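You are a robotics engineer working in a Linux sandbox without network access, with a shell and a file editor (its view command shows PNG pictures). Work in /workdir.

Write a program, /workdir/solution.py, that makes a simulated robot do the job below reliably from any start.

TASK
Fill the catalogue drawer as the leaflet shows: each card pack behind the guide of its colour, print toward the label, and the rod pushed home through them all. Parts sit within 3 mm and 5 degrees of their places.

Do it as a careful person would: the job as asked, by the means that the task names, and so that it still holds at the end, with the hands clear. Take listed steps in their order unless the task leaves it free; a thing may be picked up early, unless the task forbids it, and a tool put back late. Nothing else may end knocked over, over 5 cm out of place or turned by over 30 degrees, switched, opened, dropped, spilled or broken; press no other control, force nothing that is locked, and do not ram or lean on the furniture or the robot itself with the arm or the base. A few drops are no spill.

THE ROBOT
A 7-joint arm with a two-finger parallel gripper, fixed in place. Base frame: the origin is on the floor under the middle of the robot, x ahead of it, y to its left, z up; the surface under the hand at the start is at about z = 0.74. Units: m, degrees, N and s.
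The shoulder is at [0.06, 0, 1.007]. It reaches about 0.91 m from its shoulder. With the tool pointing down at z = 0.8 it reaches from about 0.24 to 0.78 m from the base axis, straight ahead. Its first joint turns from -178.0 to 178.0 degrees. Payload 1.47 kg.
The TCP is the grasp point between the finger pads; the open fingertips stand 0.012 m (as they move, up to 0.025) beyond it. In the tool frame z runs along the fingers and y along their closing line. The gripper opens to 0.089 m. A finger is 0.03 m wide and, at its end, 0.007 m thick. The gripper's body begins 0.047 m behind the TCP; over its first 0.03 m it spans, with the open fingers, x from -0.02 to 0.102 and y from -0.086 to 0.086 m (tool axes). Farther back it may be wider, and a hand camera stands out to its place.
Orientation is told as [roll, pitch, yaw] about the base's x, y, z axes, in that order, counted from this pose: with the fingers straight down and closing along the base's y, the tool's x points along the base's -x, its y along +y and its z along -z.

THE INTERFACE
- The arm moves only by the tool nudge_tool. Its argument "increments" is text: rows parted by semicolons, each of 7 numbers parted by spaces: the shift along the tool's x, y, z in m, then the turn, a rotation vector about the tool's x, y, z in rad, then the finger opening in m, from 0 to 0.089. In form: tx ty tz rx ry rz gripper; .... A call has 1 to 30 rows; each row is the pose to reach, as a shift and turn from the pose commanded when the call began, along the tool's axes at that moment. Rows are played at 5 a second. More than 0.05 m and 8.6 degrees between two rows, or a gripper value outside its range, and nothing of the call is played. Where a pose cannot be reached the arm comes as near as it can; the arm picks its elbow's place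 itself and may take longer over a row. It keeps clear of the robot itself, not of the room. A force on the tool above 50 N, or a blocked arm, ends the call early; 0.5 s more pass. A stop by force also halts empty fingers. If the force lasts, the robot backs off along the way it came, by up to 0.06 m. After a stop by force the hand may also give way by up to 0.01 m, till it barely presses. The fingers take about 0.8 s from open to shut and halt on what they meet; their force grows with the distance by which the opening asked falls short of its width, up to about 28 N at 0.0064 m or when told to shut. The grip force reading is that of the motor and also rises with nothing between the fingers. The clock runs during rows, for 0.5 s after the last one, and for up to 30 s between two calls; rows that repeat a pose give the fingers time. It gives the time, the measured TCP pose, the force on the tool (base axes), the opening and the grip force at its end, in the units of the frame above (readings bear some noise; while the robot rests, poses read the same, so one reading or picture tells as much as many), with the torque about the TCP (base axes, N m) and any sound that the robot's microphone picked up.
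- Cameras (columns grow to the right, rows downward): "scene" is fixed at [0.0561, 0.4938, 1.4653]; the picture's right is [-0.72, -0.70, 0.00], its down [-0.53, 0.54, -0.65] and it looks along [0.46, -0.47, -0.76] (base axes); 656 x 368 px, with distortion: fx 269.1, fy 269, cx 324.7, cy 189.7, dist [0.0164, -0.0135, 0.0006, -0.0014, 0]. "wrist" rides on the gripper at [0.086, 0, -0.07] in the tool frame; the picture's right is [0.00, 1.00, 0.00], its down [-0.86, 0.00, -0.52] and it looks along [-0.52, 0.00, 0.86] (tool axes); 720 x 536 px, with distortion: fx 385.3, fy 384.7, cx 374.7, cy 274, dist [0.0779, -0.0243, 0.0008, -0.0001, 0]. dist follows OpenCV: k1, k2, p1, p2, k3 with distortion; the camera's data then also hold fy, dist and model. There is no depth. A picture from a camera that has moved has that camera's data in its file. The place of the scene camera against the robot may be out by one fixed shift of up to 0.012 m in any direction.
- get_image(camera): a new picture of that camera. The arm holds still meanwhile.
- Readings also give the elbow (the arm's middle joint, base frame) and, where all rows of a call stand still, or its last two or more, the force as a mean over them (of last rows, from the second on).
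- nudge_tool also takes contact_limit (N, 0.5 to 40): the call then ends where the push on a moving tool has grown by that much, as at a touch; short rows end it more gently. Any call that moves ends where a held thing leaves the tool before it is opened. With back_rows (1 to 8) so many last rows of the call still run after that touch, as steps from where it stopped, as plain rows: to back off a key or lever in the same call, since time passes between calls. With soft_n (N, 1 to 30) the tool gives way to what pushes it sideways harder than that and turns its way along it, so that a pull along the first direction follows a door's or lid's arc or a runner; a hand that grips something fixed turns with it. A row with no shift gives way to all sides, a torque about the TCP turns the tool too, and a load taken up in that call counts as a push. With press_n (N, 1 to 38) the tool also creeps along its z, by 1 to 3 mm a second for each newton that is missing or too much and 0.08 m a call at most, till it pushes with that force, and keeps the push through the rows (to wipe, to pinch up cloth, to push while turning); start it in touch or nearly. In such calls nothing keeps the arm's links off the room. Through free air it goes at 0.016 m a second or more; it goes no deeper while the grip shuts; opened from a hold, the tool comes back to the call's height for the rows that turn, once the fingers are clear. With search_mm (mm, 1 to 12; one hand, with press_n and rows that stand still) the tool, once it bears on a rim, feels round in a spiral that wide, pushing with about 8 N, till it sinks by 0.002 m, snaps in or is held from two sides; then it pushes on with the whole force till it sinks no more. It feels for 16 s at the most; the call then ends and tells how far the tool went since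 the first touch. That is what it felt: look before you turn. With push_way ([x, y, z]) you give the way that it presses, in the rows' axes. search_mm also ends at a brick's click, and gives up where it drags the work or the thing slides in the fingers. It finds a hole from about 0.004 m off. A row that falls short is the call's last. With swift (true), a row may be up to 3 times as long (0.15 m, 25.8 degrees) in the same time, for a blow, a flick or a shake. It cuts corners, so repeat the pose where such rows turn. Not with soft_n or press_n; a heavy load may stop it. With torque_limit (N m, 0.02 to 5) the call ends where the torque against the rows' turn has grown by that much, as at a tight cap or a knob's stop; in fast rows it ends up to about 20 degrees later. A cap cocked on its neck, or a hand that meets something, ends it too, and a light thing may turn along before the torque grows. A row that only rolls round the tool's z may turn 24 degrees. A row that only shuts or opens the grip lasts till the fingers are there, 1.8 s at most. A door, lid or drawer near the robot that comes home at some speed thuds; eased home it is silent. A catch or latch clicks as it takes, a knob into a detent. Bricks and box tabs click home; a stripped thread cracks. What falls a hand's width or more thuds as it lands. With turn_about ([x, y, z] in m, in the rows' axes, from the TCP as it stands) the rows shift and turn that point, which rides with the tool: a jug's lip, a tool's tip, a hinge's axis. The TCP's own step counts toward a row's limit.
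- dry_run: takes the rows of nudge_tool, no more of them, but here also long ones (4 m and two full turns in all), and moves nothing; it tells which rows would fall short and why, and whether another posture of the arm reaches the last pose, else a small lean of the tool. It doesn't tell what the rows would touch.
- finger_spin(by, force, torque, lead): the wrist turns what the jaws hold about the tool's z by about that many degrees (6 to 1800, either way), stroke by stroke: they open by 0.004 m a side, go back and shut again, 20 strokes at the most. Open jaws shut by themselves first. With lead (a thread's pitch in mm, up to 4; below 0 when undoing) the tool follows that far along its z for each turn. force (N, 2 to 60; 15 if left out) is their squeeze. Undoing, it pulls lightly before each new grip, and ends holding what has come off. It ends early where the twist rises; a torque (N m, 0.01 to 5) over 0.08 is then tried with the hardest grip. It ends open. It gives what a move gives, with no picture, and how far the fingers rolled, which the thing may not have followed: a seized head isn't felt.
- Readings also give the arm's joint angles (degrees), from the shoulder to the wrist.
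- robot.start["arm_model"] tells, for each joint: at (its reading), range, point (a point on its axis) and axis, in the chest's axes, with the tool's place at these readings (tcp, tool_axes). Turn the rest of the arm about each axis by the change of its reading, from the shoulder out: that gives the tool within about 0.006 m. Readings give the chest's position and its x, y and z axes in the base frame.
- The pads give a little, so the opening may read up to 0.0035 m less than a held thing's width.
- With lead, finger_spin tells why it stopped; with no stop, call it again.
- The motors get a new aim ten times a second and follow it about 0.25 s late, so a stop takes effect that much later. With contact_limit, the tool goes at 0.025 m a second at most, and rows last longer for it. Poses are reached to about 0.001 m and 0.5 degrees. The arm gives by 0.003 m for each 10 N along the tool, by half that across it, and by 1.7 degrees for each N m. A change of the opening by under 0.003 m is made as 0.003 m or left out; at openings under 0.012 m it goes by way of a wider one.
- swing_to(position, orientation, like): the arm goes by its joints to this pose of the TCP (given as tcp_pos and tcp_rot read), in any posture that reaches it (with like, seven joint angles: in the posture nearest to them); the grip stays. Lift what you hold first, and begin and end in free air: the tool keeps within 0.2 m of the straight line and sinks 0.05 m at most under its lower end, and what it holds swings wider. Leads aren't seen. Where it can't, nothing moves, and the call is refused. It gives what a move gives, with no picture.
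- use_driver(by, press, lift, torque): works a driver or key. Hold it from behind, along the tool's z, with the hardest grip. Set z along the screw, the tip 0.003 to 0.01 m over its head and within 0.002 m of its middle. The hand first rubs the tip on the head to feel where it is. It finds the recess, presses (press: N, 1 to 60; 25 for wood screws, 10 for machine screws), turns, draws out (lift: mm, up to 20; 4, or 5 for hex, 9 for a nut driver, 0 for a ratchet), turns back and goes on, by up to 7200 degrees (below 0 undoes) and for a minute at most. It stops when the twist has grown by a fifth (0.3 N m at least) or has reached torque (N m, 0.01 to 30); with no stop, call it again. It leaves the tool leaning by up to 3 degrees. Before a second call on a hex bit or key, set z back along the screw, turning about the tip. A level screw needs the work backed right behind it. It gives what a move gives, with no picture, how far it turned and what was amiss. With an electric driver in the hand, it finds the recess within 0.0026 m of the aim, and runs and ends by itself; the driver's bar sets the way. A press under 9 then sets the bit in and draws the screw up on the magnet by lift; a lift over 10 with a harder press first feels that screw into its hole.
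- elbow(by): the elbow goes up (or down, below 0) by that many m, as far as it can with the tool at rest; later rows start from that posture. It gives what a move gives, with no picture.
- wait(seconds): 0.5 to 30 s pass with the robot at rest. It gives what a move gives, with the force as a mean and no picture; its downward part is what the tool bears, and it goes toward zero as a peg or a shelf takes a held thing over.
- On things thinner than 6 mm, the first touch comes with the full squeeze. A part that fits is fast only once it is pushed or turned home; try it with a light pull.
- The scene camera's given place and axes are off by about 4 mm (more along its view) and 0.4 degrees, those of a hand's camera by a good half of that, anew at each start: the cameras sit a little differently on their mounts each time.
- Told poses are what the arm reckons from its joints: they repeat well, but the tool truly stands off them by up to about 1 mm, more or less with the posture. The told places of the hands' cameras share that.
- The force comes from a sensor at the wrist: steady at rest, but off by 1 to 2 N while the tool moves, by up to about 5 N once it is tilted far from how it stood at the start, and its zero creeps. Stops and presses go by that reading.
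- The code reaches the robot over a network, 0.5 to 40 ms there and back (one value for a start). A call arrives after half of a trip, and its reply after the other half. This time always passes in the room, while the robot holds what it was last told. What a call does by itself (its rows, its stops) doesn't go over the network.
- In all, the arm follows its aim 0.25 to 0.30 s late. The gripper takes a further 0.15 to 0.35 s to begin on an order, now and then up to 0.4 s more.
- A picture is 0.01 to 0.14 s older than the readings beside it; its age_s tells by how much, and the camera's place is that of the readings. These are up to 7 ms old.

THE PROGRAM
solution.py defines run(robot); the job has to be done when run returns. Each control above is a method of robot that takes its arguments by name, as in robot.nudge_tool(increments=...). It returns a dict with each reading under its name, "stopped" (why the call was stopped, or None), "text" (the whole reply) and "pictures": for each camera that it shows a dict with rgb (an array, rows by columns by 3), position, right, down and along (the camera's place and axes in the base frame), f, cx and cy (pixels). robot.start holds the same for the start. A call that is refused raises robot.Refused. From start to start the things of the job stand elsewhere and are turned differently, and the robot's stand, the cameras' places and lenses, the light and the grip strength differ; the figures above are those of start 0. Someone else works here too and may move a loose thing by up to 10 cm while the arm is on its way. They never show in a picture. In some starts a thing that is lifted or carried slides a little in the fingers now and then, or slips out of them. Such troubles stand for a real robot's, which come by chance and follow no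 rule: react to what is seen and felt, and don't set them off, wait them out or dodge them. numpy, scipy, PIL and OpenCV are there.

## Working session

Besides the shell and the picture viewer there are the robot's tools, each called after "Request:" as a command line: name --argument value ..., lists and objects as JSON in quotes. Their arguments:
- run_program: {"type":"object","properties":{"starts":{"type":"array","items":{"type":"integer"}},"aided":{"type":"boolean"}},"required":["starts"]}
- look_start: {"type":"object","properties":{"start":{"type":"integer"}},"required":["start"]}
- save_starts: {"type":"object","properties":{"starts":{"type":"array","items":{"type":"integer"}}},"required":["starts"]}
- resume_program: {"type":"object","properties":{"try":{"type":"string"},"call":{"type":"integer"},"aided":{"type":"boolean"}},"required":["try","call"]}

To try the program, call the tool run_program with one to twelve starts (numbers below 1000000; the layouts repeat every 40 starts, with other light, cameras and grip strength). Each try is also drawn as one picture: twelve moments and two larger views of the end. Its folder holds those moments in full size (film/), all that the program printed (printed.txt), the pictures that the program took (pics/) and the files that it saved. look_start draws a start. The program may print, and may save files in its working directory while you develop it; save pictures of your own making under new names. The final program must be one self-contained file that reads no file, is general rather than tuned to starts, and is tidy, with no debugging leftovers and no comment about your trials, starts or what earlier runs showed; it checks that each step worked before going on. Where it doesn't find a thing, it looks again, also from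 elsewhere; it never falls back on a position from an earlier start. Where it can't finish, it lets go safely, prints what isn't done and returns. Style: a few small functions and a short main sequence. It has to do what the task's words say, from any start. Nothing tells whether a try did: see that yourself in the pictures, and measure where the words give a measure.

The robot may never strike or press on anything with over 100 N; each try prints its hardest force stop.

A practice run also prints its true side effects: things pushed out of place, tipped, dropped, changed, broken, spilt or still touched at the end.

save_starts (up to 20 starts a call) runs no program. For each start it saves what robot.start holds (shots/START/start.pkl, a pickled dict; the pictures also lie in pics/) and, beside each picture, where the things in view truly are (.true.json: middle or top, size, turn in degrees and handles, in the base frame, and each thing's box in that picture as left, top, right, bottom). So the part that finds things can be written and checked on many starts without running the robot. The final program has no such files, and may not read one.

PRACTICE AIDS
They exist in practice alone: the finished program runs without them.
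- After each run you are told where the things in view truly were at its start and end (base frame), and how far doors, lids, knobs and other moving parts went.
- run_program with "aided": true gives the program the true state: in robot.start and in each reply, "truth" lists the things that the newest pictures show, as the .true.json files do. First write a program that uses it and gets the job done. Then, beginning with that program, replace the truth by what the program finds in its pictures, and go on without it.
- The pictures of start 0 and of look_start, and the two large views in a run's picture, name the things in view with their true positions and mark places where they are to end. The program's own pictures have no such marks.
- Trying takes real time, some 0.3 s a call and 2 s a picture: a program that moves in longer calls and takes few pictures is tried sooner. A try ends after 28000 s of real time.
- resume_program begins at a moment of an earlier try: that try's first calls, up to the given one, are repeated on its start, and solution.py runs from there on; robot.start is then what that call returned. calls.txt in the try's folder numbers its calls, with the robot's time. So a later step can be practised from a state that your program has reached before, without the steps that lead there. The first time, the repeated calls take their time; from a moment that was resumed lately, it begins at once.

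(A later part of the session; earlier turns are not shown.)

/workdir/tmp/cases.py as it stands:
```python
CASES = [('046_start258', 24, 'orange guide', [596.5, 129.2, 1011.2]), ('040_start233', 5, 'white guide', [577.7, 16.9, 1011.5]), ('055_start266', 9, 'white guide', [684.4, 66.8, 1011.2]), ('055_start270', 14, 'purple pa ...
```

```bash
cd /workdir; wc -l src/*.py; cat src/h_lost.py; cat tmp/x25.py
```

```text
  326 src/a_core.py
  134 src/b_find.py
   12 src/build.py
  168 src/c_arm.py
  144 src/d_job.py
  237 src/e_parts.py
  118 src/f_rod.py
  118 src/g_room.py
  415 src/h_lost.py
  120 src/m_main.py
 1792 total
from g_room import *

# ---------------------------------------------------------------- parts that have fallen or slid

# The heights of the table, the drawer's floor and the stands.
LEVELS = np.array([0, 14, 18, 26])
RAYS = lattice(np.arange(-200, 200) / 200, np.arange(-150, 150) / 200, 1)[:, :, 0]


def evidence(view, part, things):
    """For each of the rays: how far it runs free, and whether it meets the part's colour (1), another (-1), or
    one that a known thing explains (0)."""
    rays, frames = RAYS[::2, ::2], [inv(thing.pose) @ view.pose for thing in things]
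    depths = [(TABLE - view.pose[2, 3]) / np.minimum(rays @ view.pose[2, :3], -0.01)] + \
        [ranges(thing.solid, frame[:3, 3], rays @ frame[:3, :3].T) for thing, frame in zip(things, frames)]
    depth, owner = (np.kron(nearest(depths, 0), np.ones((2, 2))) for nearest in (np.min, np.argmin))
    cast = np.mean([thing.colour / PACKS[thing.name] for thing in things if thing.name in PACKS], 0)
    pixels, own = view.pixels(RAYS), np.log(np.add(IN_THE_OPEN[part.name], 5))
    shade, free = np.log(view.sample(pixels) / cast + 5), view.sample(pixels, view.free) > 0
    light, tint = shade.mean(2), own - own.mean()
    error = shade - np.clip(shade @ tint / (tint @ tint), 0.9, 1.6)[..., None] * tint
    match = np.exp(-error.var(2) / 0.03 ** 2 / 2)
    dark = np.full(free.shape, own.mean() - 0.4 - 3 * np.linalg.norm(tint))
    for region in (free & (owner == number) for number in np.unique(owner[free])):
        if np.percentile(match[region], 30) > 0.4:
            dark[region] = np.percentile(light[region], 60) + 0.05
    return depth, free * (match * (1 + np.clip((light - dark) / 0.12, 0, 1)) - 1 - 0.1 * (part.kind == 'pack'))


def sights_of(part, views, things):
    return [(view, evidence(view, part, [thing for thing in things if thing is not part])) for view in views]


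def votes(sight, points):
    """What the evidence of one view says about points in the camera's frame."""
    cells = np.clip(200 * points[..., :2] / points[..., 2:] + (200.5, 150.5), 0, (399, 299)).astype(int)
    depth, vote = (image[cells[..., 0], cells[..., 1]] for image in sight)
    return vote * (points[..., 2] < depth + 3)


def mean_votes(sights, points):
    return np.mean([votes(sight, apply(inv(view.pose), points)) for view, sight in sights], 0)


def coverage(size, view, sight, turns, places):
    """How much of the part's colour a box covers in a view, for many turns and places of its middle."""
    steps = [(np.arange(count) + 0.5) * side / count - side / 2 for side, count in zip(size, size // 12 + 1)]
    axes, middles, total = view.pose[:3, :3].T @ turns.as_matrix(), apply(inv(view.pose), places), 0
    for axis in range(3):
        face, facing = cloud(*(0 if i == axis else steps[i] for i in range(3))), (axes[..., axis] * middles).sum(1)
        centres = middles - axes[..., axis] * np.sign(facing)[:, None] * size[axis] / 2
        total += votes(sight, face @ axes.transpose(0, 2, 1) + centres[:, None]).mean(1) * np.abs(facing) / size[axis]
    return total * size[0] * 300 ** 2 / middles[:, 2] ** 3 * (middles[:, 2] > 120)


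def spread_out(points, turns, places):
    return points @ turns.as_matrix().swapaxes(-1, -2) + places[..., None, :]


def sunk(part, things, turns, places):
    """The share of a part that would lie inside the table, the drawer or a pack, for turns and places of its middle."""
    points = spread_out(cloud(0, (-0.46, -0.15, 0.15, 0.46), (-0.46, 0, 0.46)) * part.size, turns, places)
    within = [inside(np.add(thing.boxes[:5], (2.5, -2.5, 2.5, -2.5, -3, -2.5)), apply(inv(thing.pose), points))
              for thing in things if thing is not part and thing.name in ('drawer', *PACKS)]
    return np.any([points[..., 2] < TABLE - 3, *within], 0).mean(-1)


def resting_poses(part, sights, place):
    """For each way in which a part can rest on the table, the pose of its middle near a place that covers best."""
    options = cloud(range(-60, 61, 5), range(-60, 61, 5), range(0, 180, 10))
    for way, side in zip((pose(pitch=90), pose(roll=90), pose()), part.size):
        turns = Rotation.from_rotvec(options * (0, 0, 1), degrees=True) * turn_of(way)
        places = options * (1, 1, 0) + (*place[:2], TABLE + side / 2)
        best = np.argmax(sum(coverage(part.size, *sight, turns, places) for sight in sights))
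        yield placed(places[best], turns[best])


def likely_poses(part, views, things, point):
    """The poses of a part's middle near a point that cover its colour best, found by a swarm of guesses."""
    sights, random = sights_of(part, views, things), np.random.default_rng(0)
    places = (*point[:2], TABLE) + random.uniform((-220, -220, 0), (220, 220, 170), (250000, 3))
    weights = np.maximum(mean_votes(sights, places), 0.02) ** 3
    places, turns = random.choice(places, 3000, p=weights / weights.sum()), Rotation.random(3000, random)
    scores = np.full(3000, -np.inf)
    for spread, count in zip(np.geomspace(25, 0.7, 200), np.geomspace(3000, 30, 200).astype(int)):
        noise = random.normal(size=(len(scores), 6)) * (random.random((len(scores), 6)) < 0.6)
        noise *= spread * np.exp(random.uniform(-1.5, 0.3, (len(scores), 1)))
        trial = turns * Rotation.from_rotvec(1.5 * noise[:, 3:], degrees=True), places + turns.apply(noise[:, :3])
        gained = np.mean([coverage(part.size, *sight, *trial) for sight in sights], 0)
        gained -= 0.3 * sunk(part, things, *trial) + abs(trial[1][:, 2] - TABLE) / 1500 * (part.kind == 'pack')
        keep = np.argsort(-np.maximum(scores, gained))[:count]
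        keep += len(scores) * (gained > scores)[keep]
        turns, places = Rotation.concatenate([turns, trial[0]])[keep], np.vstack([places, trial[1]])[keep]
        scores = np.r_[scores, gained][keep]
    resting = resting_poses(part, sights, places[0]) if part.kind == 'pack' else ()
    return [*map(placed, places[::8], turns[::8]), *resting], scores[0]


def marks_agree(part, views, things):
    """How well the views show the part's hole, and its title or tab, where they should be."""
    found = []
    for view, side in itertools.product(views, (1, -1)):
        points = apply(part.pose, cloud(side * (part.size[0] / 2 + 0.2), (-9, -1.2, 1.2, 9), 10))
        if view.sees(points, things).all():
            left, *middle, right = view.sample(view.project(points))
            found.append(min(np.linalg.norm(middle - (left + right) / 2, axis=1).min() / 0.1, 2) - 1)
        if part.kind == 'pack':
            found += [side * np.sign(contrast) for contrast in print_contrast(part, side, [view], things)]
    return np.sum(found) / (len(found) + 1) + (2 * tab_shows(part, 0, views, things) if part.kind == 'guide' else 0)


def fit_loose(part, views, desk, point):
    """Finds a part that may lie any way. Its marks and its last pose tell apart the half turns that look alike."""
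    before, middle, body = part.pose, pose(z=part.size[2] / 2), Thing('body', part.boxes[:1], pose())
    guesses, cover = likely_poses(part, views, desk.things, point)

    def best_of(guesses):
        fits = []
        for guess in guesses:
            body.place = guess @ inv(middle)
            quality = fit(body, views, desk.without(part) + [body], (6, 6, 6, 5, 5, 5), (10, 6, 4, 3, 2))
            place = body.place @ middle
            fits.append((quality * 0.1 ** sunk(part, desk.things, turn_of(place), place[:3, 3]), place))
        return max(fits, key=lambda result: result[0])

    def agreement(place):
        part.move_to(place)
        return marks_agree(part, views, desk.things) + np.trace(before[:3, :3].T @ place[:3, :3]) / 4

    _, best = best_of(guesses + [before @ middle])
    quality, best = best_of(best @ pose(*step) for step in np.vstack([np.zeros(6), 8 * np.eye(6), -8 * np.eye(6)]))
    quality, in_place = quality * (cover > 0.02), best_of([desk.drawer.pose @ place_of(part.name) @ middle])
    if in_place[0] > max(quality + 0.2, 0.78):
        quality, best = in_place
    for height in TABLE + LEVELS + part.size[0] / 2:
        if abs(best[2, 0]) > 0.998 and abs(best[2, 3] - height) < 2:
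            best = pose(*best[:2, 3], height, 0, 90, yaw_of(best @ pose(yaw=90)) - 90)
    half_turns = pose(), pose(roll=180), pose(pitch=180), pose(yaw=180)
    part.move_to(max((best @ turn @ inv(middle) for turn in half_turns), key=agreement))
    log('LOCATED', part.name, round(quality, 2), round(cover, 2), part.pose[:3, 3], angles_of(part.pose))  # dbg
    return quality


def rod_shows(sights, turns, places):
    """The share of the rod's knob and shaft that the views show, for many turns and places."""
    points = np.vstack([cloud((2, 10, 18), (-5, 5), (-5, 5)), cloud(range(-260, 0, 16), (-1.2, 1.2), (-1.2, 1.2))])
    return (1 + mean_votes(sights, spread_out(points, turns, places)).mean(1)) / 2


def fit_loose_rod(rod, views, desk, point):
    """Tries pairs of points that have the rod's colour in all views, one for its knob and one on its shaft."""
    sights, level = sights_of(rod, views, desk.things), range(-240, 240, 3)
    places = (*point[:2], TABLE) + cloud(level, level, range(2, 130, 3))
    weights = np.maximum(mean_votes(sights, places), 0.02) ** 4
    knobs, others = np.random.default_rng(0).choice(places, (2, 20000), p=weights / weights.sum())
    x, y, z = (knobs - others).T
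    turns = Rotation.from_euler('yz', np.column_stack([np.arctan2(-z, np.hypot(x, y)), np.arctan2(y, x)]))
    places = knobs - turns.apply((10, 0, 0))
    shares = rod_shows(sights, turns, places) * ((places - turns.apply((272, 0, 0)))[:, 2] > TABLE)
    best = (shares > shares.max() - 0.03) & ((turns * turns[shares.argmax()].inv()).magnitude() < 0.1)
    rod.move_to(placed(places[best].mean(0), turns[best].mean()))
    log('LOCATED rod', round(shares.max(), 2), 0, rod.pose[:3, 3], angles_of(rod.pose))  # dbg
    return shares.max()


def fit_neighbours(desk, part, views):
    """Finds anew the things round a loose part, as they may have been pushed."""
    for thing in (desk.drawer, desk.rest, *desk.stands):
        if thing.meets(part.boxes, part.pose, 60):
            before = thing.pose
            fits = [(0.5, before), (best_fit(thing, views, desk.things) + 0.03, thing.pose),
                    (search_near(thing, views, desk.things, before), thing.pose)]
            thing.move_to(max(fits, key=lambda result: result[0])[1])
            if apart(before, thing.pose) > 2.5: log('AGAIN near', thing.name, (inv(before) @ thing.pose)[:2, 3])  # dbg


def locate(arm, desk, part):
    """Looks for a part from four sides, round where it was last and then round where it seems to be."""
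    part.hand_over(None)
    last, point = part.pose, np.r_[part.middle[:2], TABLE + 50]
    fit_part = fit_loose_rod if part is desk.rod else fit_loose
    for turn in (90, 70, 110, 50):
        sides = ((-turn, 30), (0, 30), (0, -20), (turn, 30))
        views = [view for heading, slant in sides
                 for view in arm.look(point, azimuth(pose(*point)) + heading, 340, slant)]
        part.move_to(last)
        quality = fit_part(part, views, desk, point) if len(views) > 1 else 0
        if quality > 0.4:
            fit_neighbours(desk, part, views)
        snap('located', arm, desk)  # dbg
        if quality > (0.55 if np.linalg.norm((part.middle - point)[:2]) < 80 else 0.85):
            return
        if quality > 0.3:
            point[:2] = part.middle[:2]
    raise Failed(f'the {part.name} has fallen and was not found again')


def face_grips(part):
    """Grips on a part's faces from all sides: each the tool's pose on the part, the width held and how poor it is."""
    thickness, _, top = part.size
    for side, y in itertools.product((90, -90), (0, -25, 25, -48, 48) + (-66, 66) * (part.kind == 'guide')):
        for z, lean in itertools.product((17, top / 2, top - 17, top_at(part, y) - 3), range(-180, 180, 15)):
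            yield fingertips(0, y, z, side, lean) @ pose(z=10), thickness, abs(y) / 2 + max(z - 58, 0)


def edge_grips(part):
    """Likewise the grips on a part's long edges, and on the ends of its tab."""
    thickness, _, top = part.size
    spans = [(pose(0, y, top / 2), top, 50 + abs(y) / 2) for y in range(-60, 61, 12)] + \
        [(pose(0, np.mean(tab[2:4]), z, roll=90), 45, z) for tab in part.boxes[1:] for z in (87, 92)]
    for (middle, width, poor), face, side, lean, sink in itertools.product(
            spans, (90, -90), (90, -90), range(-60, 61, 15), {12, 3, 7.5 - thickness / 2, 4 - thickness / 2}):
        corner = fingertips(0, 0, -sink, side, lean) @ pose(15 * np.sign(lean), 0, shortening(width))
        yield middle @ pose(pitch=face) @ corner, width, poor + abs(lean) / 5 - 2 * sink


@contextlib.contextmanager
def supposing(part, place):
    """Takes a part to be at a place, for planning."""
    before = part.place
    part.move_to(place)
    yield
    part.place = before


def stances(desk, part):
    """The free ways in which a part can stand or lie at the drawer, each with how poor it is."""
    thickness, length, top = part.size
    on_end = [pose(z=length / 2, roll=turn) @ pose(z=-top / 2) for turn in (90, -90)]
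    flat = [pose(z=thickness / 2, pitch=turn) @ pose(z=-top / 2) for turn in (90, -90)]
    places = [(ON_FRONT @ pose(yaw=yaw) @ way, min(yaw % 180, -yaw % 180) / 4) for yaw in range(0, 360, 45)
              for way in (flat if part.kind == 'guide' else flat + on_end + [pose()])]
    if part.kind == 'guide':
        places += [(base @ pose(yaw=yaw) @ way, 40 * min(rank, 3))
                   for rank, base in enumerate(AGAINST_FRONT + AGAINST_SIDE) for yaw in (0, 180) for way in on_end]
        places += [(base @ pose(yaw=yaw), 0) for base in ASKEW for yaw in (0, 180)]
    others = [thing for thing in desk.without(part) if thing is not desk.drawer]
    return [(place, poor) for place, poor in places
            if not any(other.meets(part.boxes, desk.drawer.pose @ place, 0.5) for other in others)]


def good_stances(arm, desk, part):
    """The stances from which a part can be put in."""
    def serves(stance):
        with supposing(part, desk.drawer.pose @ stance[0]):
            return plan_grip(arm, desk, part)

    return list(filter(serves, stances(desk, part)))


def transfers(arm, desk, part, ways):
    """The ways to bring a part to one of the stances, best first: each a grip, its width and the stance."""
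    def effort(option):
        (grip, _, poor_grip), (place, poor_stance) = option
        return poor_grip + poor_stance + sum(60 * tool[2, 2] + max(abs(heading_of(tool) - azimuth(tool)) - 90, 0) / 4
                                             for tool in (part.pose @ grip, desk.drawer.pose @ place @ grip))

    grips = [grip for grip in (*face_grips(part), *edge_grips(part)) if can_take(arm, desk, part, *grip[:2])]
    served = set()
    for (grip, width, _), (place, _) in ranked(itertools.product(grips, ways), effort, part.fumbles):
        with supposing(part, desk.drawer.pose @ place):
            works = id(place) not in served and can_take(arm, desk, part, grip, width) and \
                arm.reaches(raised(part.pose @ grip, SWING))
        if works:
            served.add(id(place))
            yield grip, width, place


def plan_turn(arm, desk, part, good):
    """The transfer of a part that lies awkwardly to a good stance, or else to one that leads to such; or None."""
    def leads_on(transfer):
        with supposing(part, desk.drawer.pose @ transfer[2]):
            return any(transfers(arm, desk, part, good))

    detours = filter(leads_on, transfers(arm, desk, part, stances(desk, part)))
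    return next(itertools.chain(transfers(arm, desk, part, good), detours), None)


def at_a_pinch(plan, arm, desk, part, *more):
    """A plan that keeps the hand clear, or else one in which it may brush against things, unless such have failed."""
    found = plan(arm, desk, part, *more)
    if not found and part.fumbles < 3 + len(part.pushes):
        part.margin -= 3
        found = plan(arm, desk, part, *more)
        part.margin += 3
    return found


def turn_up(arm, desk, part):
    """Takes a part that can't be put in as it lies, and stands it at the drawer. False if there is no way."""
    for view in arm.look(apply(desk.drawer.pose, (60, 0, 60))):
        stands_still(arm, desk, desk.drawer, view)
    plan = at_a_pinch(plan_turn, arm, desk, part, good_stances(arm, desk, part))
    if plan:
        grip, width, place = plan
        log('REGRASP', width, angles_of(part.pose @ grip), angles_of(place))  # dbg
        if fetch(arm, part, grip, width):
            set_down(arm, desk, part, place)
    return plan is not None


def in_drawer(desk, part):
    return inside(CONTENTS, apply(inv(desk.drawer.pose), part.middle + (0, 0, 5)))


def slides(arm, desk, part, sure):
    """The free, untried shifts after which a part can be taken; then, unless they have to be sure, all others."""
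    def meetings(shift, margin):
        return sum(thing.meets(part.boxes, pose(*step[:2], 14) @ lies, margin)
                   for thing in close for step in np.linspace(shift / 12, shift, 12)) / 3

    def helps(shift):
        with supposing(part, pose(*shift) @ lies):
            return plan_turn(arm, desk, part, good)

    lies, good = part.pose, good_stances(arm, desk, part)
    close = [thing for thing in desk.without(part) if thing.meets(part.boxes, lies, 160)]
    yaw = yaw_of(desk.drawer.pose if in_drawer(desk, part) else lies @ pose(yaw=90))
    ways = [way for way in (pose(yaw=yaw + turn)[:3, 0] for turn in range(0, 360, 30))
            if not any(apart(place, lies) < 8 and way @ tried > 0.8 for place, tried in part.pushes)]
    limit = min(desk.depth_on_table(part.middle), 10)
    shifts = [distance * way for distance in (45, 90, 140) for way in ways
              if desk.depth_on_table(part.middle + distance * way) > limit]
    shifts.sort(key=lambda shift: 10 * meetings(shift, -2) + meetings(shift, 15))
    yield from (shift for shift in shifts if not meetings(shift, -2) and helps(0.85 * shift) and helps(shift))
    yield from () if sure else shifts


def strokes(part, shift, spots):
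    """Where the shut fingers can begin to shift a part: at one of the spots on top of it, or else close behind it."""
    def behind(tool):
        return part.meets(fingers(0), pose(*12 * way[:2], -6) @ tool, 0) and \
            not any(part.meets(fingers(0), pose(z=z) @ tool, 2) for z in (-6, 30))

    way = shift / np.linalg.norm(shift)
    points = spots or [part.middle + (0, 0, z) - back * way for z in (-4, 5, 14) for back in range(24, 100, 5)]
    for (lean, spin), point, turn in itertools.product(((0, 0), (12, 0), (12, 90), (-12, 90)), points,
                                                       sorted(range(-135, 136, 15), key=abs)):
        tool = fingertips(*point, azimuth(part.pose) + turn + spin, lean) @ pose(yaw=spin)
        if spots or behind(tool):
            yield tool


def nudge(arm, desk, part, shifts, spots=()):
    """Pushes a part by one of the shifts, or draws it by a spot on top; False if there is no way.

    A flat card is drawn, unless it lies on the drawer's floor, which holds it faster than the fingertips do."""
    flat = part.kind == 'guide' and abs(part.pose[2, 0]) > 0.97
    if flat and not in_drawer(desk, part):
        spots = [part.middle + (0, 0, 8)]
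    how = {'press_n': 5, 'contact_limit': 12} if spots else {'contact_limit': 3}
    for shift, tool in ((shift, tool) for shift in shifts for tool in strokes(part, shift, spots)):
        path = [pose(*share * shift) @ tool for share in np.linspace(0, 1, 5)]
        if all(clear(place, 2, desk.without(part)) for place in path) and \
                arm.reaches(*(raised(place, z) for place in path[::4] for z in (160, 0))):
            log('NUDGE', part.name, apply(tool, (0, 0, 25)) - part.middle, shift, angles_of(tool))  # dbg
            part.pushes.append((part.pose, shift / np.linalg.norm(shift)))
            arm.opening = 0
            arm.travel(raised(pose(z=20) @ tool, 100))
            arm.move(pose(z=-20 if flat or spots else 0) @ tool, step=3, contact_limit=2)
            arm.move(pose(*shift) @ arm.aim, step=2, **how)
            log('   nudged', (arm.pose - path[-1])[:3, 3], arm.state['force'])  # dbg
            arm.aim = arm.pose
            arm.move(pose(*-2 * shift[:2] / np.linalg.norm(shift), 4) @ arm.aim, raised(arm.aim, 140), step=8)
            return True
    return False


def set_upright(arm, desk, part):
    """Draws a pack that leans over in a stand upright by its upper edge. False if it doesn't lean so."""
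    (thickness, _, top), (lean, slope, _) = part.size, part.pose[2, :3]
    if part.kind == 'guide' or len(part.pushes) > 2 or not 0.1 < abs(lean) < 0.8 or abs(slope) > 0.25 or \
            not any(stand.meets(part.boxes, part.pose, 4) for stand in desk.stands):
        return False
    spots = [apply(part.pose, (np.sign(lean) * thickness / 2, y, top)) for y in (0, -25, 25)]
    return nudge(arm, desk, part, [-top * part.pose[:3, 2] * (1, 1, 0)], spots)


def see_rod(arm, desk):
    """Looks at the drawer's front, and then at the rod. Tells whether it lies on its rest."""
    rod, drawer = desk.rod, desk.drawer
    for _ in range(3):
        for view in arm.look(apply(drawer.pose, (90, 0, 60)), heading_of(drawer.pose @ rod_grip(0, 0)), 260, slant=20):
            stands_still(arm, desk, drawer, view)
        snap('front', arm, desk)  # dbg
        for view in arm.look(apply(rod.pose, (-100, 0, 0)), heading_of(rod.pose @ rod_grip(0, 0)), distance=260):
            if stands_still(arm, desk, desk.rest, view):
                place, shifts = desk.rest.pose @ ON_REST, cloud(range(-14, 40), 0, 0)
                shares = rod_shows(sights_of(rod, [view], desk.things), turn_of(place), apply(place, shifts))
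                rod.place, quality = ON_REST @ pose(*shifts[shares.argmax()]), shares.max()
                fit(rod, [view], desk.things, (0, 1, 0, 0, 0, 0.5))
                log('rod seen', round(quality, 2), rod.place[:3, 3], 't', arm.state['time_s'])  # dbg
                snap('rod', arm, desk)  # dbg
                return quality > 0.6
    return False


def recover_rod(arm, desk):
    """One attempt to bring the rod from where it has fallen back to its rest."""
    def effort(option):
        x, depth, roll, heading, lean, opening = option
        return abs(x + 90) / 3 - 3 * depth + abs(roll) + abs(lean) + heading / 10 - 3 * opening

    rod = desk.rod
    locate(arm, desk, rod)
    options = itertools.product(range(-30, -200, -20), (10, 6, 4, 2), ROLLS, (0, 180), (0, 15, -15), (20, 11))
    for x, depth, roll, heading, lean, opening in ranked(options, effort, rod.fumbles):
        grip = pose(roll=roll) @ fingertips(x, 0, -depth, heading, lean)
        if all(clear(tool, opening, desk.without(rod)) and arm.reaches(tool, raised(tool, 160))
               for tool in (rod.pose @ grip, backed(rod.pose @ grip, 35), desk.rest.pose @ ON_REST @ grip)):
            log('ROD grip', x, depth, roll, heading, lean, opening)  # dbg
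            if take_rod(arm, rod, grip, opening):
                put_back(arm, desk)
            return
    raise Failed('the rod cannot be taken as it lies')
def run(robot):
    rng = np.random.default_rng(int(robot.start['tcp_pos'][0] * 1e4) + 1)
    real = globals()['fetch']
    arm = Arm(robot); desk = find_everything(arm)
    to_do = ['follower', 'white pack', 'purple pack', 'orange pack', 'blue pack', 'yellow pack', 'red pack']; force = to_do[:5]
    def forced(arm, part, grip, width):
        home = part.pose; stand = part.carrier
        held = real(arm, part, grip, width)
        if held and part.name in force and stand:
            force.remove(part.name)
            sides = [np.sign((inv(home) @ t.pose)[0, 3]) for t in stand.load(desk.things) if apart(t.pose, home) < 60]
            if not sides: return held
            s = rng.choice(sides); x, tilt, z = rng.uniform(-8, 6), rng.uniform(14, 20), rng.uniform(22, 45)
            arm.move(home @ pose(s * x, 0, z, pitch=s * tilt) @ grip, step=4, contact_limit=4)
            log('FORCED', part.name, round(x), round(tilt), round(z))
            arm.grip(width + 6)
            raise Dropped('test')
        return held
    globals()['fetch'] = forced
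    try:
        while to_do and (force and to_do[0] in force or not all(desk.part(n).carrier for n in to_do)):
            to_do.remove(fill_in_next(arm, desk, [desk.part(name) for name in to_do]).name)
    except Failed as f: print(f)
    print(to_do); let_go(arm)
```

```bash
cd /workdir; cat src/m_main.py; cat src/e_parts.py
```

```text
from h_lost import *


# ---------------------------------------------------------------- the job

def let_go(arm, opening=0):
    """Lowers what the fingers hold until it bears on something, opens them, and lifts the hand clear."""
    with contextlib.suppress(Dropped):
        if arm.held:
            arm.move(pose(z=TABLE + 20 - arm.aim[2, 3]) @ arm.aim, step=5, contact_limit=3)
    arm.grip(min(max(arm.width + 10, opening), 89))
    arm.move(arm.lifted(arm.aim, SWING), step=15)


def covered(place, things, margin=0):
    """Tells whether something lies in or over a part's place."""
    return any(thing.meets([(0, 0, -60, 60, 0.2, 150)], place, margin) for thing in things)


def hems_in(arm, desk, other, part, margin):
    """Tells whether another part stands close to a loose one, and can be taken out of its stand."""
    return other.carrier in desk.stands and other.meets(part.boxes, part.pose, margin) and \
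        not covered(other.pose, [part], -3) and plan_grip(arm, desk, other) is not None


def move_in(arm, desk, part, grip, lift):
    """One attempt to bring a part from where it is to its place."""
    height = height_for(part) + 12
    if (part.carrier is None or see_in_stand(arm, desk, part, grip)) and fetch(arm, part, grip, part.size[0]):
        arm.travel(arm.lifted(hold_at(desk, part), height), height)
        if not put(arm, desk, part, lift):
            put_aside(arm, desk, part)


def fill_in(arm, desk, part):
    """Puts a part into the drawer and checks it; after a mishap, looks where it is and goes on from there.

    Returns False if the part has to wait until its neighbours are out of the way."""
    for attempt in range(12):
        if covered(desk.drawer.pose @ place_of(part.name), desk.without(part)):
            break
        if attempt or part.carrier is None:
            locate(arm, desk, part)
        shift = offset(desk, part)
        try:
            if np.linalg.norm(shift[:3, 3]) < 12 and np.trace(shift[:3, :3]) > 2.9:
                part.carrier, part.place = desk.drawer, place_of(part.name)
            elif plan := at_a_pinch(plan_grip, arm, desk, part):
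                move_in(arm, desk, part, *plan)
            elif part.carrier:
                break
            elif not set_upright(arm, desk, part) and not turn_up(arm, desk, part):
                sure = len(part.pushes) > 7 or any(hems_in(arm, desk, other, part, 25) for other in desk.things)
                if not nudge(arm, desk, part, slides(arm, desk, part, sure)):
                    break
        except Failed:
            log('FAILED', __import__('sys').exc_info()[1])  # dbg
            if part.carrier is arm:
                part.hand_over(None)
            let_go(arm, part.size[0] + 14)
        if part.carrier is desk.drawer and (is_seated(arm, desk, part) or press_down(arm, part)):
            return True
    log('WAIT', part.name)  # dbg
    return False


def fill_in_next(arm, desk, parts):
    """Puts in the first of the parts, or else another, above all one that is in its way. Returns that part."""
    first, *others = parts
    if fill_in(arm, desk, first):
        return first
    close = [other for other in others if hems_in(arm, desk, other, first, 90)]
    for part in sorted(close, key=lambda other: apart(other.pose, first.pose)) + parts:
        if fill_in(arm, desk, part):
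            return part
    raise Failed(f'the {first.name} cannot be taken as it lies')


def thread_rod(arm, desk):
    """Puts the rod through the filled drawer. If it catches or falls, begins again from its rest."""
    for _ in range(8):
        try:
            if desk.rod.carrier is None or not see_rod(arm, desk):
                recover_rod(arm, desk)
                continue
            plan = plan_rod(arm, desk) or plan_rod(arm, desk, desk.stands, give=3)
            log('rod plan', plan)  # dbg
            if plan is None:
                push_aside(arm, desk)
                continue
            lean, first_roll, roll = plan
            if take_rod(arm, desk.rod, rod_grip(first_roll, lean)):
                if depth := insert_rod(arm, desk, lean, roll - first_roll):
                    return push_rod(arm, desk, depth, lean, roll)
                put_back(arm, desk)
        except Failed:
            log('FAILED', __import__('sys').exc_info()[1])  # dbg
            if desk.rod.carrier is desk.drawer:
                raise
            desk.rod.hand_over(None)
            let_go(arm, 20)
    raise Failed('the rod does not go in')


def run(robot):
    arm = Arm(robot)
    to_do = ['follower', *(f'{colour} {kind}' for colour in TABS for kind in ('guide', 'pack'))]
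    try:
        desk = find_everything(arm)
        snap('survey', arm, desk)  # dbg
        make_room(arm, desk)
        while to_do:
            to_do.remove(fill_in_next(arm, desk, [desk.part(name) for name in to_do]).name)
        thread_rod(arm, desk)
        print('The drawer is filled and the rod is home.')
    except (Failed, robot.Refused) as failure:
        print(f'Stopped, as {failure}. Not in place:', ', '.join(to_do + ['rod']))
        snap('failed', arm, desk)  # dbg
        arm.picture(); robot.get_image(camera='scene')  # dbg
    let_go(arm)
from d_job import *


# ---------------------------------------------------------------- guides and packs

# How far below its top a part may be held, and how far over its place it may then be let go. The fingers don't fit
# between two guides, so a pack has to fall the last bit, and the farther it falls, the more it jumps aside.
HOLDS = {'follower': [(24, 20), (14, 36)], 'pack': [(14, 21), (9, 21), (9, 28), (9, 36)],
         'guide': [(depth, 36) for depth in (36, 27, 19, 11, 2, 7, -6, -11)]}


def place_of(name):
    """Where a part belongs, in the drawer's frame."""
    if name == 'follower':
        return pose(-126.5, 0, 14)
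    colour, kind = name.split()
    return pose(SLOTS[list(TABS).index(colour)] - (15.5 if colour == 'white' else 16) * (kind == 'pack'), 0, 14)


def height_for(part):
    """How high the fingertips go with a part: one that lay loose may hang down from them."""
    return SWING if part.carrier is None else CARRY


def top_at(part, y):
    return max([part.size[2]] + [box[5] for box in part.boxes if box[2] < y < box[3]])


def from_above(tool):
    return tool[2, 2] < -0.15


def opening_for(width):
    return width + (6 if width > 40 else 10)


def can_take(arm, desk, part, grip, width):
    """Tells whether the hand gets to a grip and away from it. At a part's edges, the fingers may bear on its bed."""
    tool, opening, spare = part.pose @ grip, opening_for(width), 4.5 * (width > 40)
    return from_above(tool) and not any(part.meets(fingers(opening), backed(tool, z), 1) for z in (0, 20, 45)) and \
        all(clear(backed(tool, z), opening, desk.things, part, part.margin) for z in (spare, 20, 45)) and \
        arm.reaches(tool, pose(z=TABLE + 70 - lowest(part.boxes, part.pose)) @ backed(tool, 60))


def ranked(options, effort, failures):
    """The options from easy to hard, shuffled a little after each failure so that it isn't just repeated."""
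    random = np.random.default_rng(failures)
    return sorted(options, key=lambda option: effort(option) + random.uniform(0, 15 * failures))


def plan_grip(arm, desk, part):
    """The best pose of the tool on a part, and how far above its place the part has to be let go; or None."""
    (thickness, _, top), goal = part.size, desk.drawer.pose @ place_of(part.name)
    turns = {side: max(abs(heading_of(place @ fingertips(0, 0, 0, 90 * side, 0)) - azimuth(place))
                       for place in (part.pose, goal)) for side in (1, -1)}
    options = itertools.product((1, -1), (-50, -40, -30, -20, -15, -10, 0, 10, 15, 20, 30, 40, 50),
                                (0, -3, 3, -20, 20, -38, 38, -44, 44, -50, 50))

    def effort(option):
        side, lean, y = option
        slant = 1 + (part.pose @ fingertips(0, 0, 0, 90 * side, lean))[2, 2]
        return abs(lean - 4) + abs(y) / 2 + max(turns[side] - 90, 0) / 2 + 100 * slant ** 2

    for (depth, most), (side, lean, y) in itertools.product(HOLDS[part.kind], ranked(options, effort, part.fumbles)):
        grip = fingertips(0, y, top - depth, 90 * side, lean)
        if top - depth > min(top_at(part, y - 15), top_at(part, y + 15)) - 7 or not from_above(part.pose @ grip):
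            continue
        lifts = (z for z in itertools.count() if clear(pose(z=z) @ goal @ grip, thickness + 6, desk.things, part))
        if clear(pose(z=most) @ goal @ grip, thickness + 6, desk.things, part) and \
                can_take(arm, desk, part, grip, thickness) and \
                arm.reaches(goal @ grip, raised(goal @ grip, height_for(part))):
            return grip, next(lifts)
    return None


def see_in_stand(arm, desk, part, grip):
    """Looks at a part from over its grip. Tells whether it stands in its stand."""
    for _ in range(3):
        arm.opening = 89.0
        arm.travel(raised(part.pose @ grip, CARRY))
        view = arm.picture()
        if stands_still(arm, desk, part.carrier, view):
            quality = fit(part, [view], desk.things, (1.5, 1 * (part.kind != 'guide'), 0, 0, 1, 1), (4, 3, 2))
            snap(part.name, arm, desk)  # dbg
            log('   part', round(quality, 2))  # dbg
            part.move_to(pose(*apply(part.pose, (0, 0, 60))[:2], TABLE + 6, yaw=yaw_of(part.pose)))
            return quality > 0.4
    return False


def fetch(arm, part, grip, width):
    """Takes a part and draws it out. Returns False if the hand meets something or doesn't get hold of the part."""
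    log(part.name, 'grip', apply(grip, (0, 0, 25)), angles_of(grip), 't', arm.state['time_s'])  # dbg
    tool, opening = part.pose @ grip, opening_for(width)
    arm.opening = opening
    arm.travel(backed(tool, 60), height_for(part))
    arm.move(tool, step=5, contact_limit=5)
    held = apart(arm.pose, tool) < 7 and arm.take(part, grip, width)
    if not held:
        part.fumbles += 1
        arm.grip(opening)
    arm.move(backed(arm.aim, 30), step=8)
    return held


def set_down(arm, desk, part, place):
    """Stands the held part at a place in the drawer's frame and draws the hand back."""
    tool = desk.drawer.pose @ place @ inv(part.place)
    arm.travel(arm.lifted(backed(tool, 50), SWING), SWING)
    arm.move(backed(tool, 50), backed(tool, -4), step=3, contact_limit=3)
    log('SET DOWN', part.name, (arm.pose - tool)[:3, 3], arm.state['force'])  # dbg
    arm.grip(opening_for(arm.held))
    part.carrier, part.place = None, desk.drawer.pose @ place
    arm.move(backed(arm.aim, 50), step=10)


def hold_at(desk, part, x=0.0, y=0.0, z=0.0, tilt=0.0):
    """The tool's pose with the held part off its place, its foot at height z and tilted about its leading corner."""
    half, x = part.boxes[0][3], place_of(part.name)[0, 3] + x
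    return desk.drawer.pose @ pose(x, y + half, z, -tilt) @ pose(y=-half) @ inv(part.place)


def offset(desk, part):
    """Where a part is, from its place."""
    return inv(desk.drawer.pose @ place_of(part.name)) @ part.pose


def see_hold(desk, part, view):
    """Fits the held part to a picture, and tells whether it fits. Only a pack's top shows how it has slid."""
    held = part.place
    if part.kind == 'pack':
        shifts = [(0, y + 1.2 * roll, 0, roll) for roll in (0, -4, 4) for y in (0, -6, 6)]
        firm = fit(part, [view], desk.things, (1, 1, 1, 0.5, 0, 0.5), (4, 3)) + 0.05, part.place
        slid = best_fit(part, [view], desk.things, (1, 4, 3, 3, 0, 0.5), shifts, reaches=(12, 8, 4, 3)), part.place
        quality, place = max(firm, slid, key=lambda result: result[0] * (apart(held, result[1]) < 10))
        part.place = place @ pose((inv(place) @ held)[0, 3])  # the fingers centre it better than the picture does
        fits = quality > (0.63 if apart(held, part.place) < 2 else 0.7)
    else:
        fits = fit(part, [view], desk.things, (1.5, 0, 0, 0, 0, 0.4), reaches=(8, 5, 3, 2)) > 0.45
    log('   hand', round(quality, 2) if part.kind == 'pack' else fits, (inv(held) @ part.place)[:3, 3], angles_of(inv(held) @ part.place))  # dbg
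    if not fits:
        part.place = held
    return fits


def lower_guide(arm, desk, guide, bottom):
    """Sets one corner of the held guide into its groove, feels for the groove's end, and levels the guide."""
    at = functools.partial(hold_at, desk, guide)
    arm.move(at(0, -1.8, 105, 5), step=10)
    for x, touch in ((0, 1.5), (0.45, 2.5), (-0.45, 2.5)):
        if not arm.move(at(2 * x, -1.8, 68, 5), step=5, contact_limit=4):
            return
        if arm.move(at(2 * x, -1.8, 62, 5), at(x, -1.8, 58, 5), step=2, contact_limit=5) and \
                not arm.move(at(x, 4, 58, 5), step=0.8, contact_limit=touch):
            y = apply(offset(desk, guide), (0, 67, 0))[1] - 67
            log('   corner True', x, round(y, 1))  # dbg
            if abs(y) < 3 and arm.move(at(x, y + 1, 55, 4), at(x, y + 0.6, 49), step=2, contact_limit=8):
                arm.move(at(x, y + 0.3, bottom), step=5, contact_limit=8)
                return


def lower_block(arm, desk, part, bottom):
    """Lowers the follower, or a pack past its guide's label. If it lands on a side, tries a little beside that."""
    at = functools.partial(hold_at, desk, part)
    aside, x = (0, 0, -0.8, 0.8)[part.misses % 4], 2 if part.name == 'follower' else 0.5
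    past = aside + (0.3 + offset(desk, desk.part('follower'))[0, 3] / 2 if part.name == 'white pack' else 1.2)
    arm.move(at(aside, 0, 112), step=10)
    if arm.move(at(aside, 0, 102), at(past, 0, 96), at(past, 0, 85), at(x, 0, 69), step=4, contact_limit=5):
        for y in (0, 2, -2, 4, -4):
            if arm.move(at(x, y, 68), at(x, y, 58), at(0, y, bottom), step=4, contact_limit=5):
                log('   beside', y)  # dbg
                return


def put(arm, desk, part, lift):
    """Puts the held part into its place. Returns False if it has slid in the fingers or catches."""
    for _ in range(4):
        arm.travel(arm.lifted(hold_at(desk, part), CARRY + 12))
        view = arm.picture()
        snap(part.name, arm, desk)  # dbg
        if stands_still(arm, desk, desk.drawer, view):
            break
    if see_hold(desk, part, view) or part.kind != 'pack':
        (lower_guide if part.kind == 'guide' else lower_block)(arm, desk, part, 14.5 + lift)
    log('   down', offset(desk, part)[:3, 3], angles_of(offset(desk, part)), arm.state['force'])  # dbg
    if offset(desk, part)[2, 3] > max(lift + 3, 25):
        return False
    arm.grip(part.size[0] + (2 if part.kind == 'pack' else 6))
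    part.carrier, part.place = desk.drawer, place_of(part.name)
    arm.move(raised(arm.aim, 125), step=15)
    return True


def put_aside(arm, desk, part):
    """Stands the held part at the drawer's front, where it can be taken anew."""
    def effort(place):
        tool = desk.drawer.pose @ place @ inv(part.place)
        return not arm.reaches(tool, pose(z=50) @ tool), place[0, 0] < 0, -tool[:2, 2] @ tool[:2, 3]

    log('CAUGHT', part.name, offset(desk, part)[2, 3].round(1))  # dbg
    part.misses += 1
    arm.move(raised(arm.aim, 140), step=8)
    set_down(arm, desk, part, min(ASKEW if part.kind == 'guide' else (ON_FRONT, ON_FRONT @ pose(yaw=180)), key=effort))


def is_seated(arm, desk, part):
    """Looks at a part from the front, where its height shows."""
    place = place_of(part.name)
    arm.opening = 89.0
    arm.travel(pose(*45 * desk.drawer.pose[:3, 0]) @ raised(arm.aim, CARRY))
    view = arm.picture()
    stands_still(arm, desk, desk.drawer, view)
    quality = fit(part, [view], desk.things, (3, 2, 3, 1, 1, 1))
    snap(part.name, arm, desk)  # dbg
    shift = offset(desk, part)
    log('   placed', round(quality, 2), shift[:3, 3], angles_of(shift))  # dbg
    seated = quality > 0.5 and apart(place, part.place) < 2.8
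    part.place = place @ pose(*shift[:2, 3] * seated * (part.kind != 'guide'))
    return seated


def press_down(arm, part):
    """Presses on a part near both its ends with the shut fingers. Tells whether it is at its full depth then."""
    gaps = []
    for y in (-45, 45, -45):
        tools = [part.pose @ fingertips(0, y, top_at(part, y) + 15 * np.sin(np.radians(lean)), heading, lean)
                 for lean in (0, 15, 30) for heading in (90, -90)]
        tool = next((tool for tool in tools if arm.reaches(tool, raised(tool, 150))), None)
        if tool is None:
            return False
        arm.opening = 0
        arm.travel(raised(tool, 150), 150)
        arm.move(pose(z=-3) @ tool, step=3, contact_limit=6)
        gaps.append((arm.pose - tool)[2, 3])
    log('PRESSED', part.name, np.round(gaps, 1))  # dbg
    arm.move(raised(arm.aim, 150), step=15)
    return np.abs(gaps[1:]).max() < 2.5
```

```bash
cd /workdir; ls runs/077_start13 runs/077_start13/film | head -60; ls runs | tail -8
```

```text
runs/077_start13:
calls.txt
colours.pkl
film
film.png
log.txt
pics
printed.txt
snaps.pkl
solution.py

runs/077_start13/film:
00_0s.png
01_22s.png
02_52s.png
03_87s.png
04_127s.png
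05_181s.png
06_267s.png
07_352s.png
08_456s.png
09_625s.png
10_788s.png
11_942s.png
076_start1355
076_start1399
076_start1441
076_start1489
077_start1
077_start13
077_start1441
077_start24
```

```bash
cd /workdir/tmp; cat lv.py; cat cv.py; cat mkcases.py; cat res.py; cat x24.py; python lv.py 077_start1441 0
```

```text
# usage: lv.py run k  -> the 4 views of the k-th 'located' snap (negative from the end) with overlay of loose parts
from dbg import *
from d_job import Desk
run=sys.argv[1]; P=pics(run); S=pickle.load(open(f'/workdir/runs/{run}/snaps.pkl','rb'))
i=[n for n,s in enumerate(S) if s[0]=='located'][int(sys.argv[2])]
desk,tag,count,mount,tool,width=load_desk(run,i,Desk)
loose=[t for t in desk.things if t.carrier is None and (t.name.split()[-1] in('guide','pack','follower','rod'))]
ims=[draw(View(P[c],mount,width),desk.things,loose,s=1,mask=False) for c in range(count-3,count+1)]
cv2.imwrite('/workdir/tmp/a.png',np.vstack([np.hstack(ims[:2]),np.hstack(ims[2:])]))
# usage: cv.py 39_233:11 ... -> one crop per case in a.png
from snapio import *
ims=[]
for arg in sys.argv[1:]:
    r,k=arg.split(':'); run='0%s_start%s'%tuple(r.split('_')); desk,part,views=list(located(run))[int(k)]()
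    v=max(views,key=lambda v:v.sees(apply(part.pose,outline(part.boxes)[0]),desk.without(part)).mean()-0.3*v.pose[2,2]); im=draw(v,desk.things,[part],s=1,mask=False)
    c=np.clip(v.project(part.middle[None])[0],(170,140),(550,396)).astype(int); im=cv2.resize(im[c[1]-140:c[1]+140,c[0]-170:c[0]+170],(300,247))
    cv2.putText(im,arg,(4,16),0,0.55,(0,255,255),2); ims.append(im)
while len(ims)%4: ims.append(ims[0]*0)
cv2.imwrite('a.png',np.vstack([np.hstack(ims[i:i+4]) for i in range(0,len(ims),4)]))
# usage: mkcases.py 55_266:4 ... -> cases.py + prints try/call for resume_program
import sys,pickle
out=[]
for arg in sys.argv[1:]:
    r,k=arg.split(':'); run='0%s_start%s'%tuple(r.split('_')); d=f'/workdir/runs/{run}'
    S=pickle.load(open(d+'/snaps.pkl','rb')); i=[n for n,s in enumerate(S) if s[0]=='located'][int(k)]
    name=[' '.join(l.split()[1:3]) if l.split()[2] in('guide','pack') else l.split()[1] for l in open(d+'/log.txt') if l.startswith('LOCATED')][int(k)]
    call=[l.split() for l in open(d+'/calls.txt') if 'get_image' in l][S[i][1]-1]
    out.append((run,i,name,S[i][3][:3,3].round(1).tolist())); print(run,call[0],name)
open('cases.py','w').write('CASES = '+repr(out)+'\n')
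def resume(robot, run_, i, start=0):
    import pickle
    if 'arm_model' not in robot.start:
        robot.start['arm_model'] = pickle.load(open(f'/workdir/shots/{start}/start.pkl', 'rb'))['arm_model']
    arm = Arm(robot)
    tag, count, mount, tool, aim, width, L = pickle.load(open(f'/workdir/runs/{run_}/snaps.pkl', 'rb'))[i]
    desk = Desk(); desk.things.append(desk.leaflet)
    for t, (n, b, p, c, f) in zip(desk.things, L): t.name, t.boxes, t.faint, t.carrier, t.place = n, b, f, None, p
    for t, (n, b, p, c, f) in zip(desk.things, L):
        if c is not None: t.carrier = desk.things[c] if isinstance(c, int) else Thing('hand', [], tool); t.move_to(p)
    import os
    col = pickle.load(open(f'/workdir/runs/{run_}/colours.pkl', 'rb')) if os.path.exists(f'/workdir/runs/{run_}/colours.pkl') else {k: np.array(v) * 0.009 for k, v in PACKS.items()}
    for t in desk.things: t.colour = col.get(t.name)
    arm.mount[:] = mount; arm.count = 0
    print('resumed', tag, np.abs(tool - arm.pose)[:3, 3])
    if width < 60: arm.opening = 0
    return arm, desk
def run(robot):
    run_, i, name, _ = min(CASES, key=lambda c: np.linalg.norm(1000 * np.array(robot.start['tcp_pos']) - c[3]))
    arm, desk = resume(robot, run_, i, int(run_[9:]) % 40)
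    to_do = ['follower', *(f'{colour} {kind}' for colour in TABS for kind in ('guide', 'pack'))]
    to_do = [name] + [n for n in to_do if n != name and desk.part(n).carrier is not desk.drawer]
    for _ in range(4):
        done = fill_in_next(arm, desk, [desk.part(n) for n in to_do]).name; to_do.remove(done); print(done, end='; ')
        if all(desk.part(n).carrier for n in to_do): print('OK'); break
    let_go(arm)
```

View /workdir/tmp/a.png

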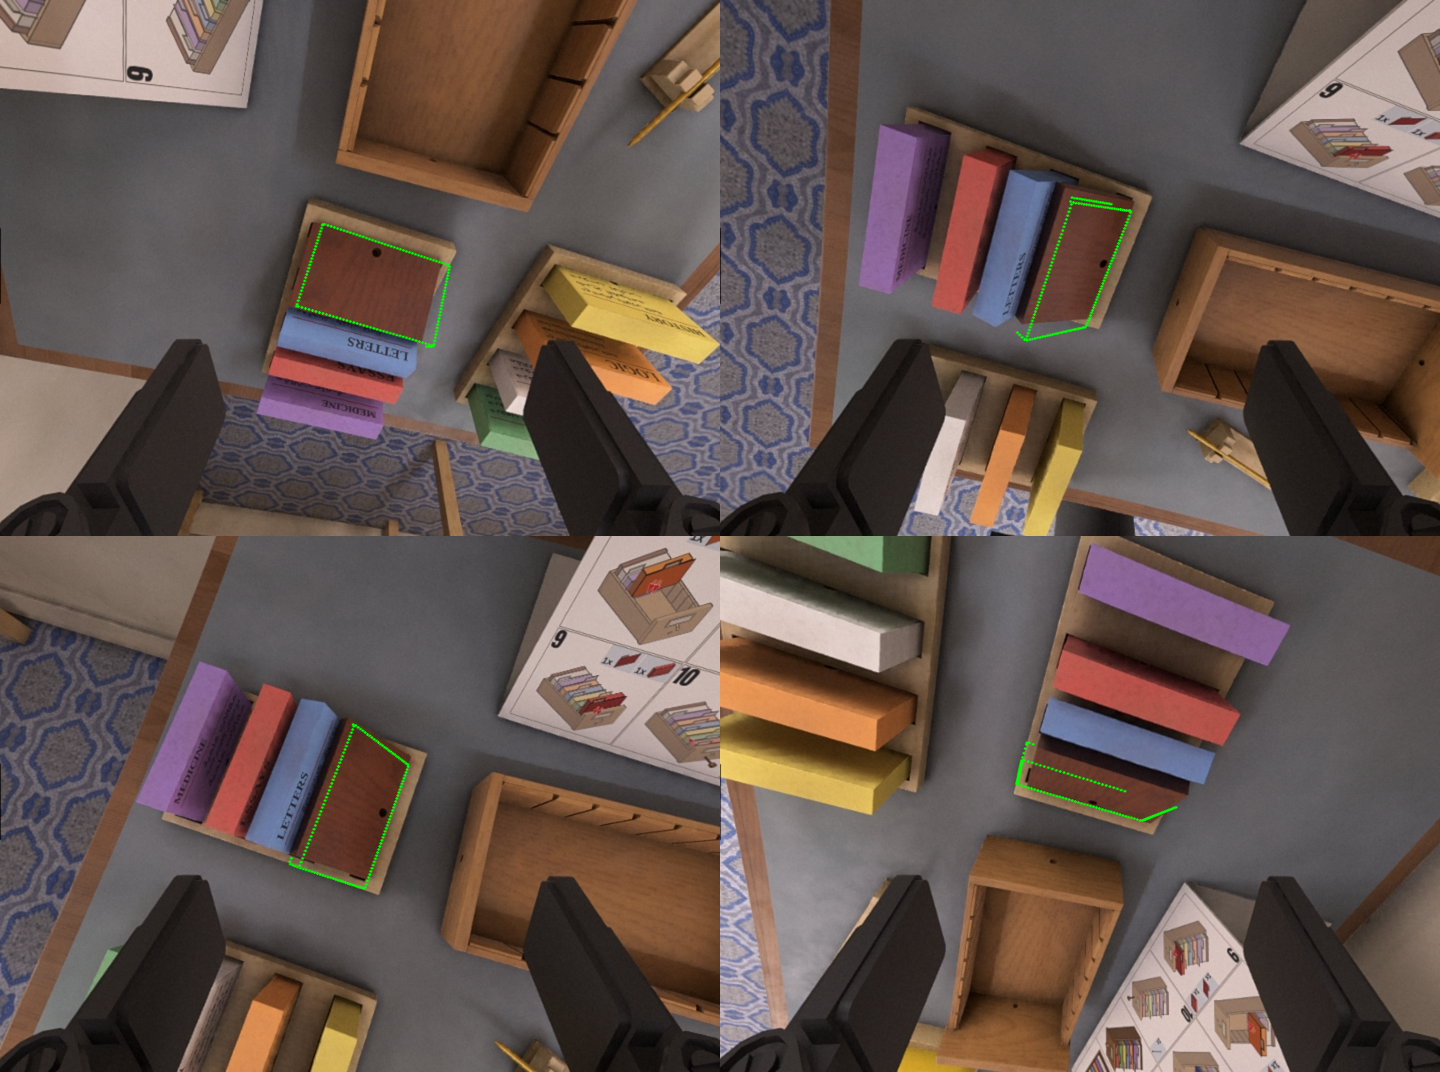

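```bash
cd /workdir; grep -n "orange" -A12 runs/077_start1/log.txt | cut -c1-200 | sed -n 1,60p; grep -c LOCATED runs/077_start1/log.txt; grep LOCATED runs/077_start1/log.txt | cat -n | grep orange
```

```text
10:colours 0.07698885364628254 ['rod', 'green guide', 'purple guide', 'blue guide', 'red guide', 'white guide', 'orange guide', 'yellow guide', 'yellow pack', 'orange pack', 'white pack', 'green pack'
11-print 0.0 0.096
12-print 0.0 0.052
13-leaflet [ 788. -100.] -93.00000000000003
14-   pack stand 0.76 [-0.1 -0.1] 0.0
15-   part 1.0
16-follower grip [ 0.  0. 54.] [180.   0.  90.] t 79.6
17-   gripped 14.1 26.6 [-0.5, -0.2, 0.5]
18-FORCED follower 0 16 36
19-FAILED test
20-  swing True [7.2, 40.5, 21.8, 55.0, -15.5, 76.9, 8.0] [18.7 41.9  0.  50.6 -0.3 77.5  1.6]
21-LOCATED follower 0.91 0.53 [666.4 197.5 776.3] [179.   67.1  87.2]
22-   drawer 0.89 [-0.7  0.2] 0.0
--
100:orange pack grip [ 0.  0. 61.] [180.   0.  90.] t 944.0
101-   gripped 24.0 27.1 [1.1, 0.5, 0.5]
102:FORCED orange pack 3 17 23
103-FAILED test
104:LOCATED orange pack 0.77 0.64 [440.2 303.  770. ] [92. 90.  0.]
105-  swing True [18.6, 0.9, -28.4, 116.6, 2.2, 34.9, -2.7] [ -9.6   2.1   0.  115.2   0.8  34.7  -1.6]
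106-   drawer 0.87 [-0.   0.1] 0.0
107-REGRASP 75.0 [-180.  -60.   -2.] [-90.   0. 180.]
108:orange pack grip [  2.9 -21.8  37.5] [ 90.  -0. 150.] t 990.2
109-  swing True [-0.6, -40.9, 49.3, 155.5, -50.9, 19.8, 97.9] [ 55.9 -22.7   0.  150.4 -81.2  47.9 115.5]
110-   gripped 74.7 15.8 [1.1, 0.0, 5.5]
111-  swing True [-15.6, 53.3, -31.8, 36.5, 50.0, 111.6, 57.9] [-26.4  58.4   0.   24.5  27.4 110.9  66.5]
112-  stop row 25: the force on th [ 0.1  0.1 -3.4] [0.3, 0.5, 0.8]
113:SET DOWN orange pack [-0.1 -0.1 -0.6] [0.3, 0.5, 0.8]
114-  swing True [-6.6, 34.7, -26.3, 64.7, 15.0, 83.7, 73.1] [-22.8  34.8   0.   61.4  -0.   83.8  80.5]
115:LOCATED orange pack 0.84 0.52 [ 696.7 -154.   896.1] [-90.   -0.1  94.1]
116:orange pack grip [ 0.  0. 61.] [180. -40.  90.] t 1066.5
117-  stop  [-28.5 -42.4  -4.2] [0.8, 0.5, 0.5]
118-   gripped 24.0 26.9 [-0.4, 0.5, 0.9]
119-   drawer 0.85 [0.2 0.3] 0.1
120-   hand 1.02 [ 0.  -0.1  0.1] [0.  0.  0.1]
121-   beside 0
122-   down [-0.3 -0.   0.7] [0.  0.  0.1] [0.7, 0.7, -0.5]
123-   drawer 0.91 [-0.1 -0.3] 0.0
124-   placed 0.88 [-0.3  0.5 -0.2] [-0.1  0.1  0.2]
125-LOCATED follower 0.75 0.48 [717.6 -80.6 765.2] [-163.    85.3   20.9]
126-   drawer 0.85 [-0.1  0.2] 0.0
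127-WAIT follower
128-LOCATED follower 0.8 0.48 [717.2 -80.  763.9] [-129.1   85.9   55.1]
17
    13	LOCATED orange pack 0.77 0.64 [440.2 303.  770. ] [92. 90.  0.]
    14	LOCATED orange pack 0.84 0.52 [ 696.7 -154.   896.1] [-90.   -0.1  94.1]
```

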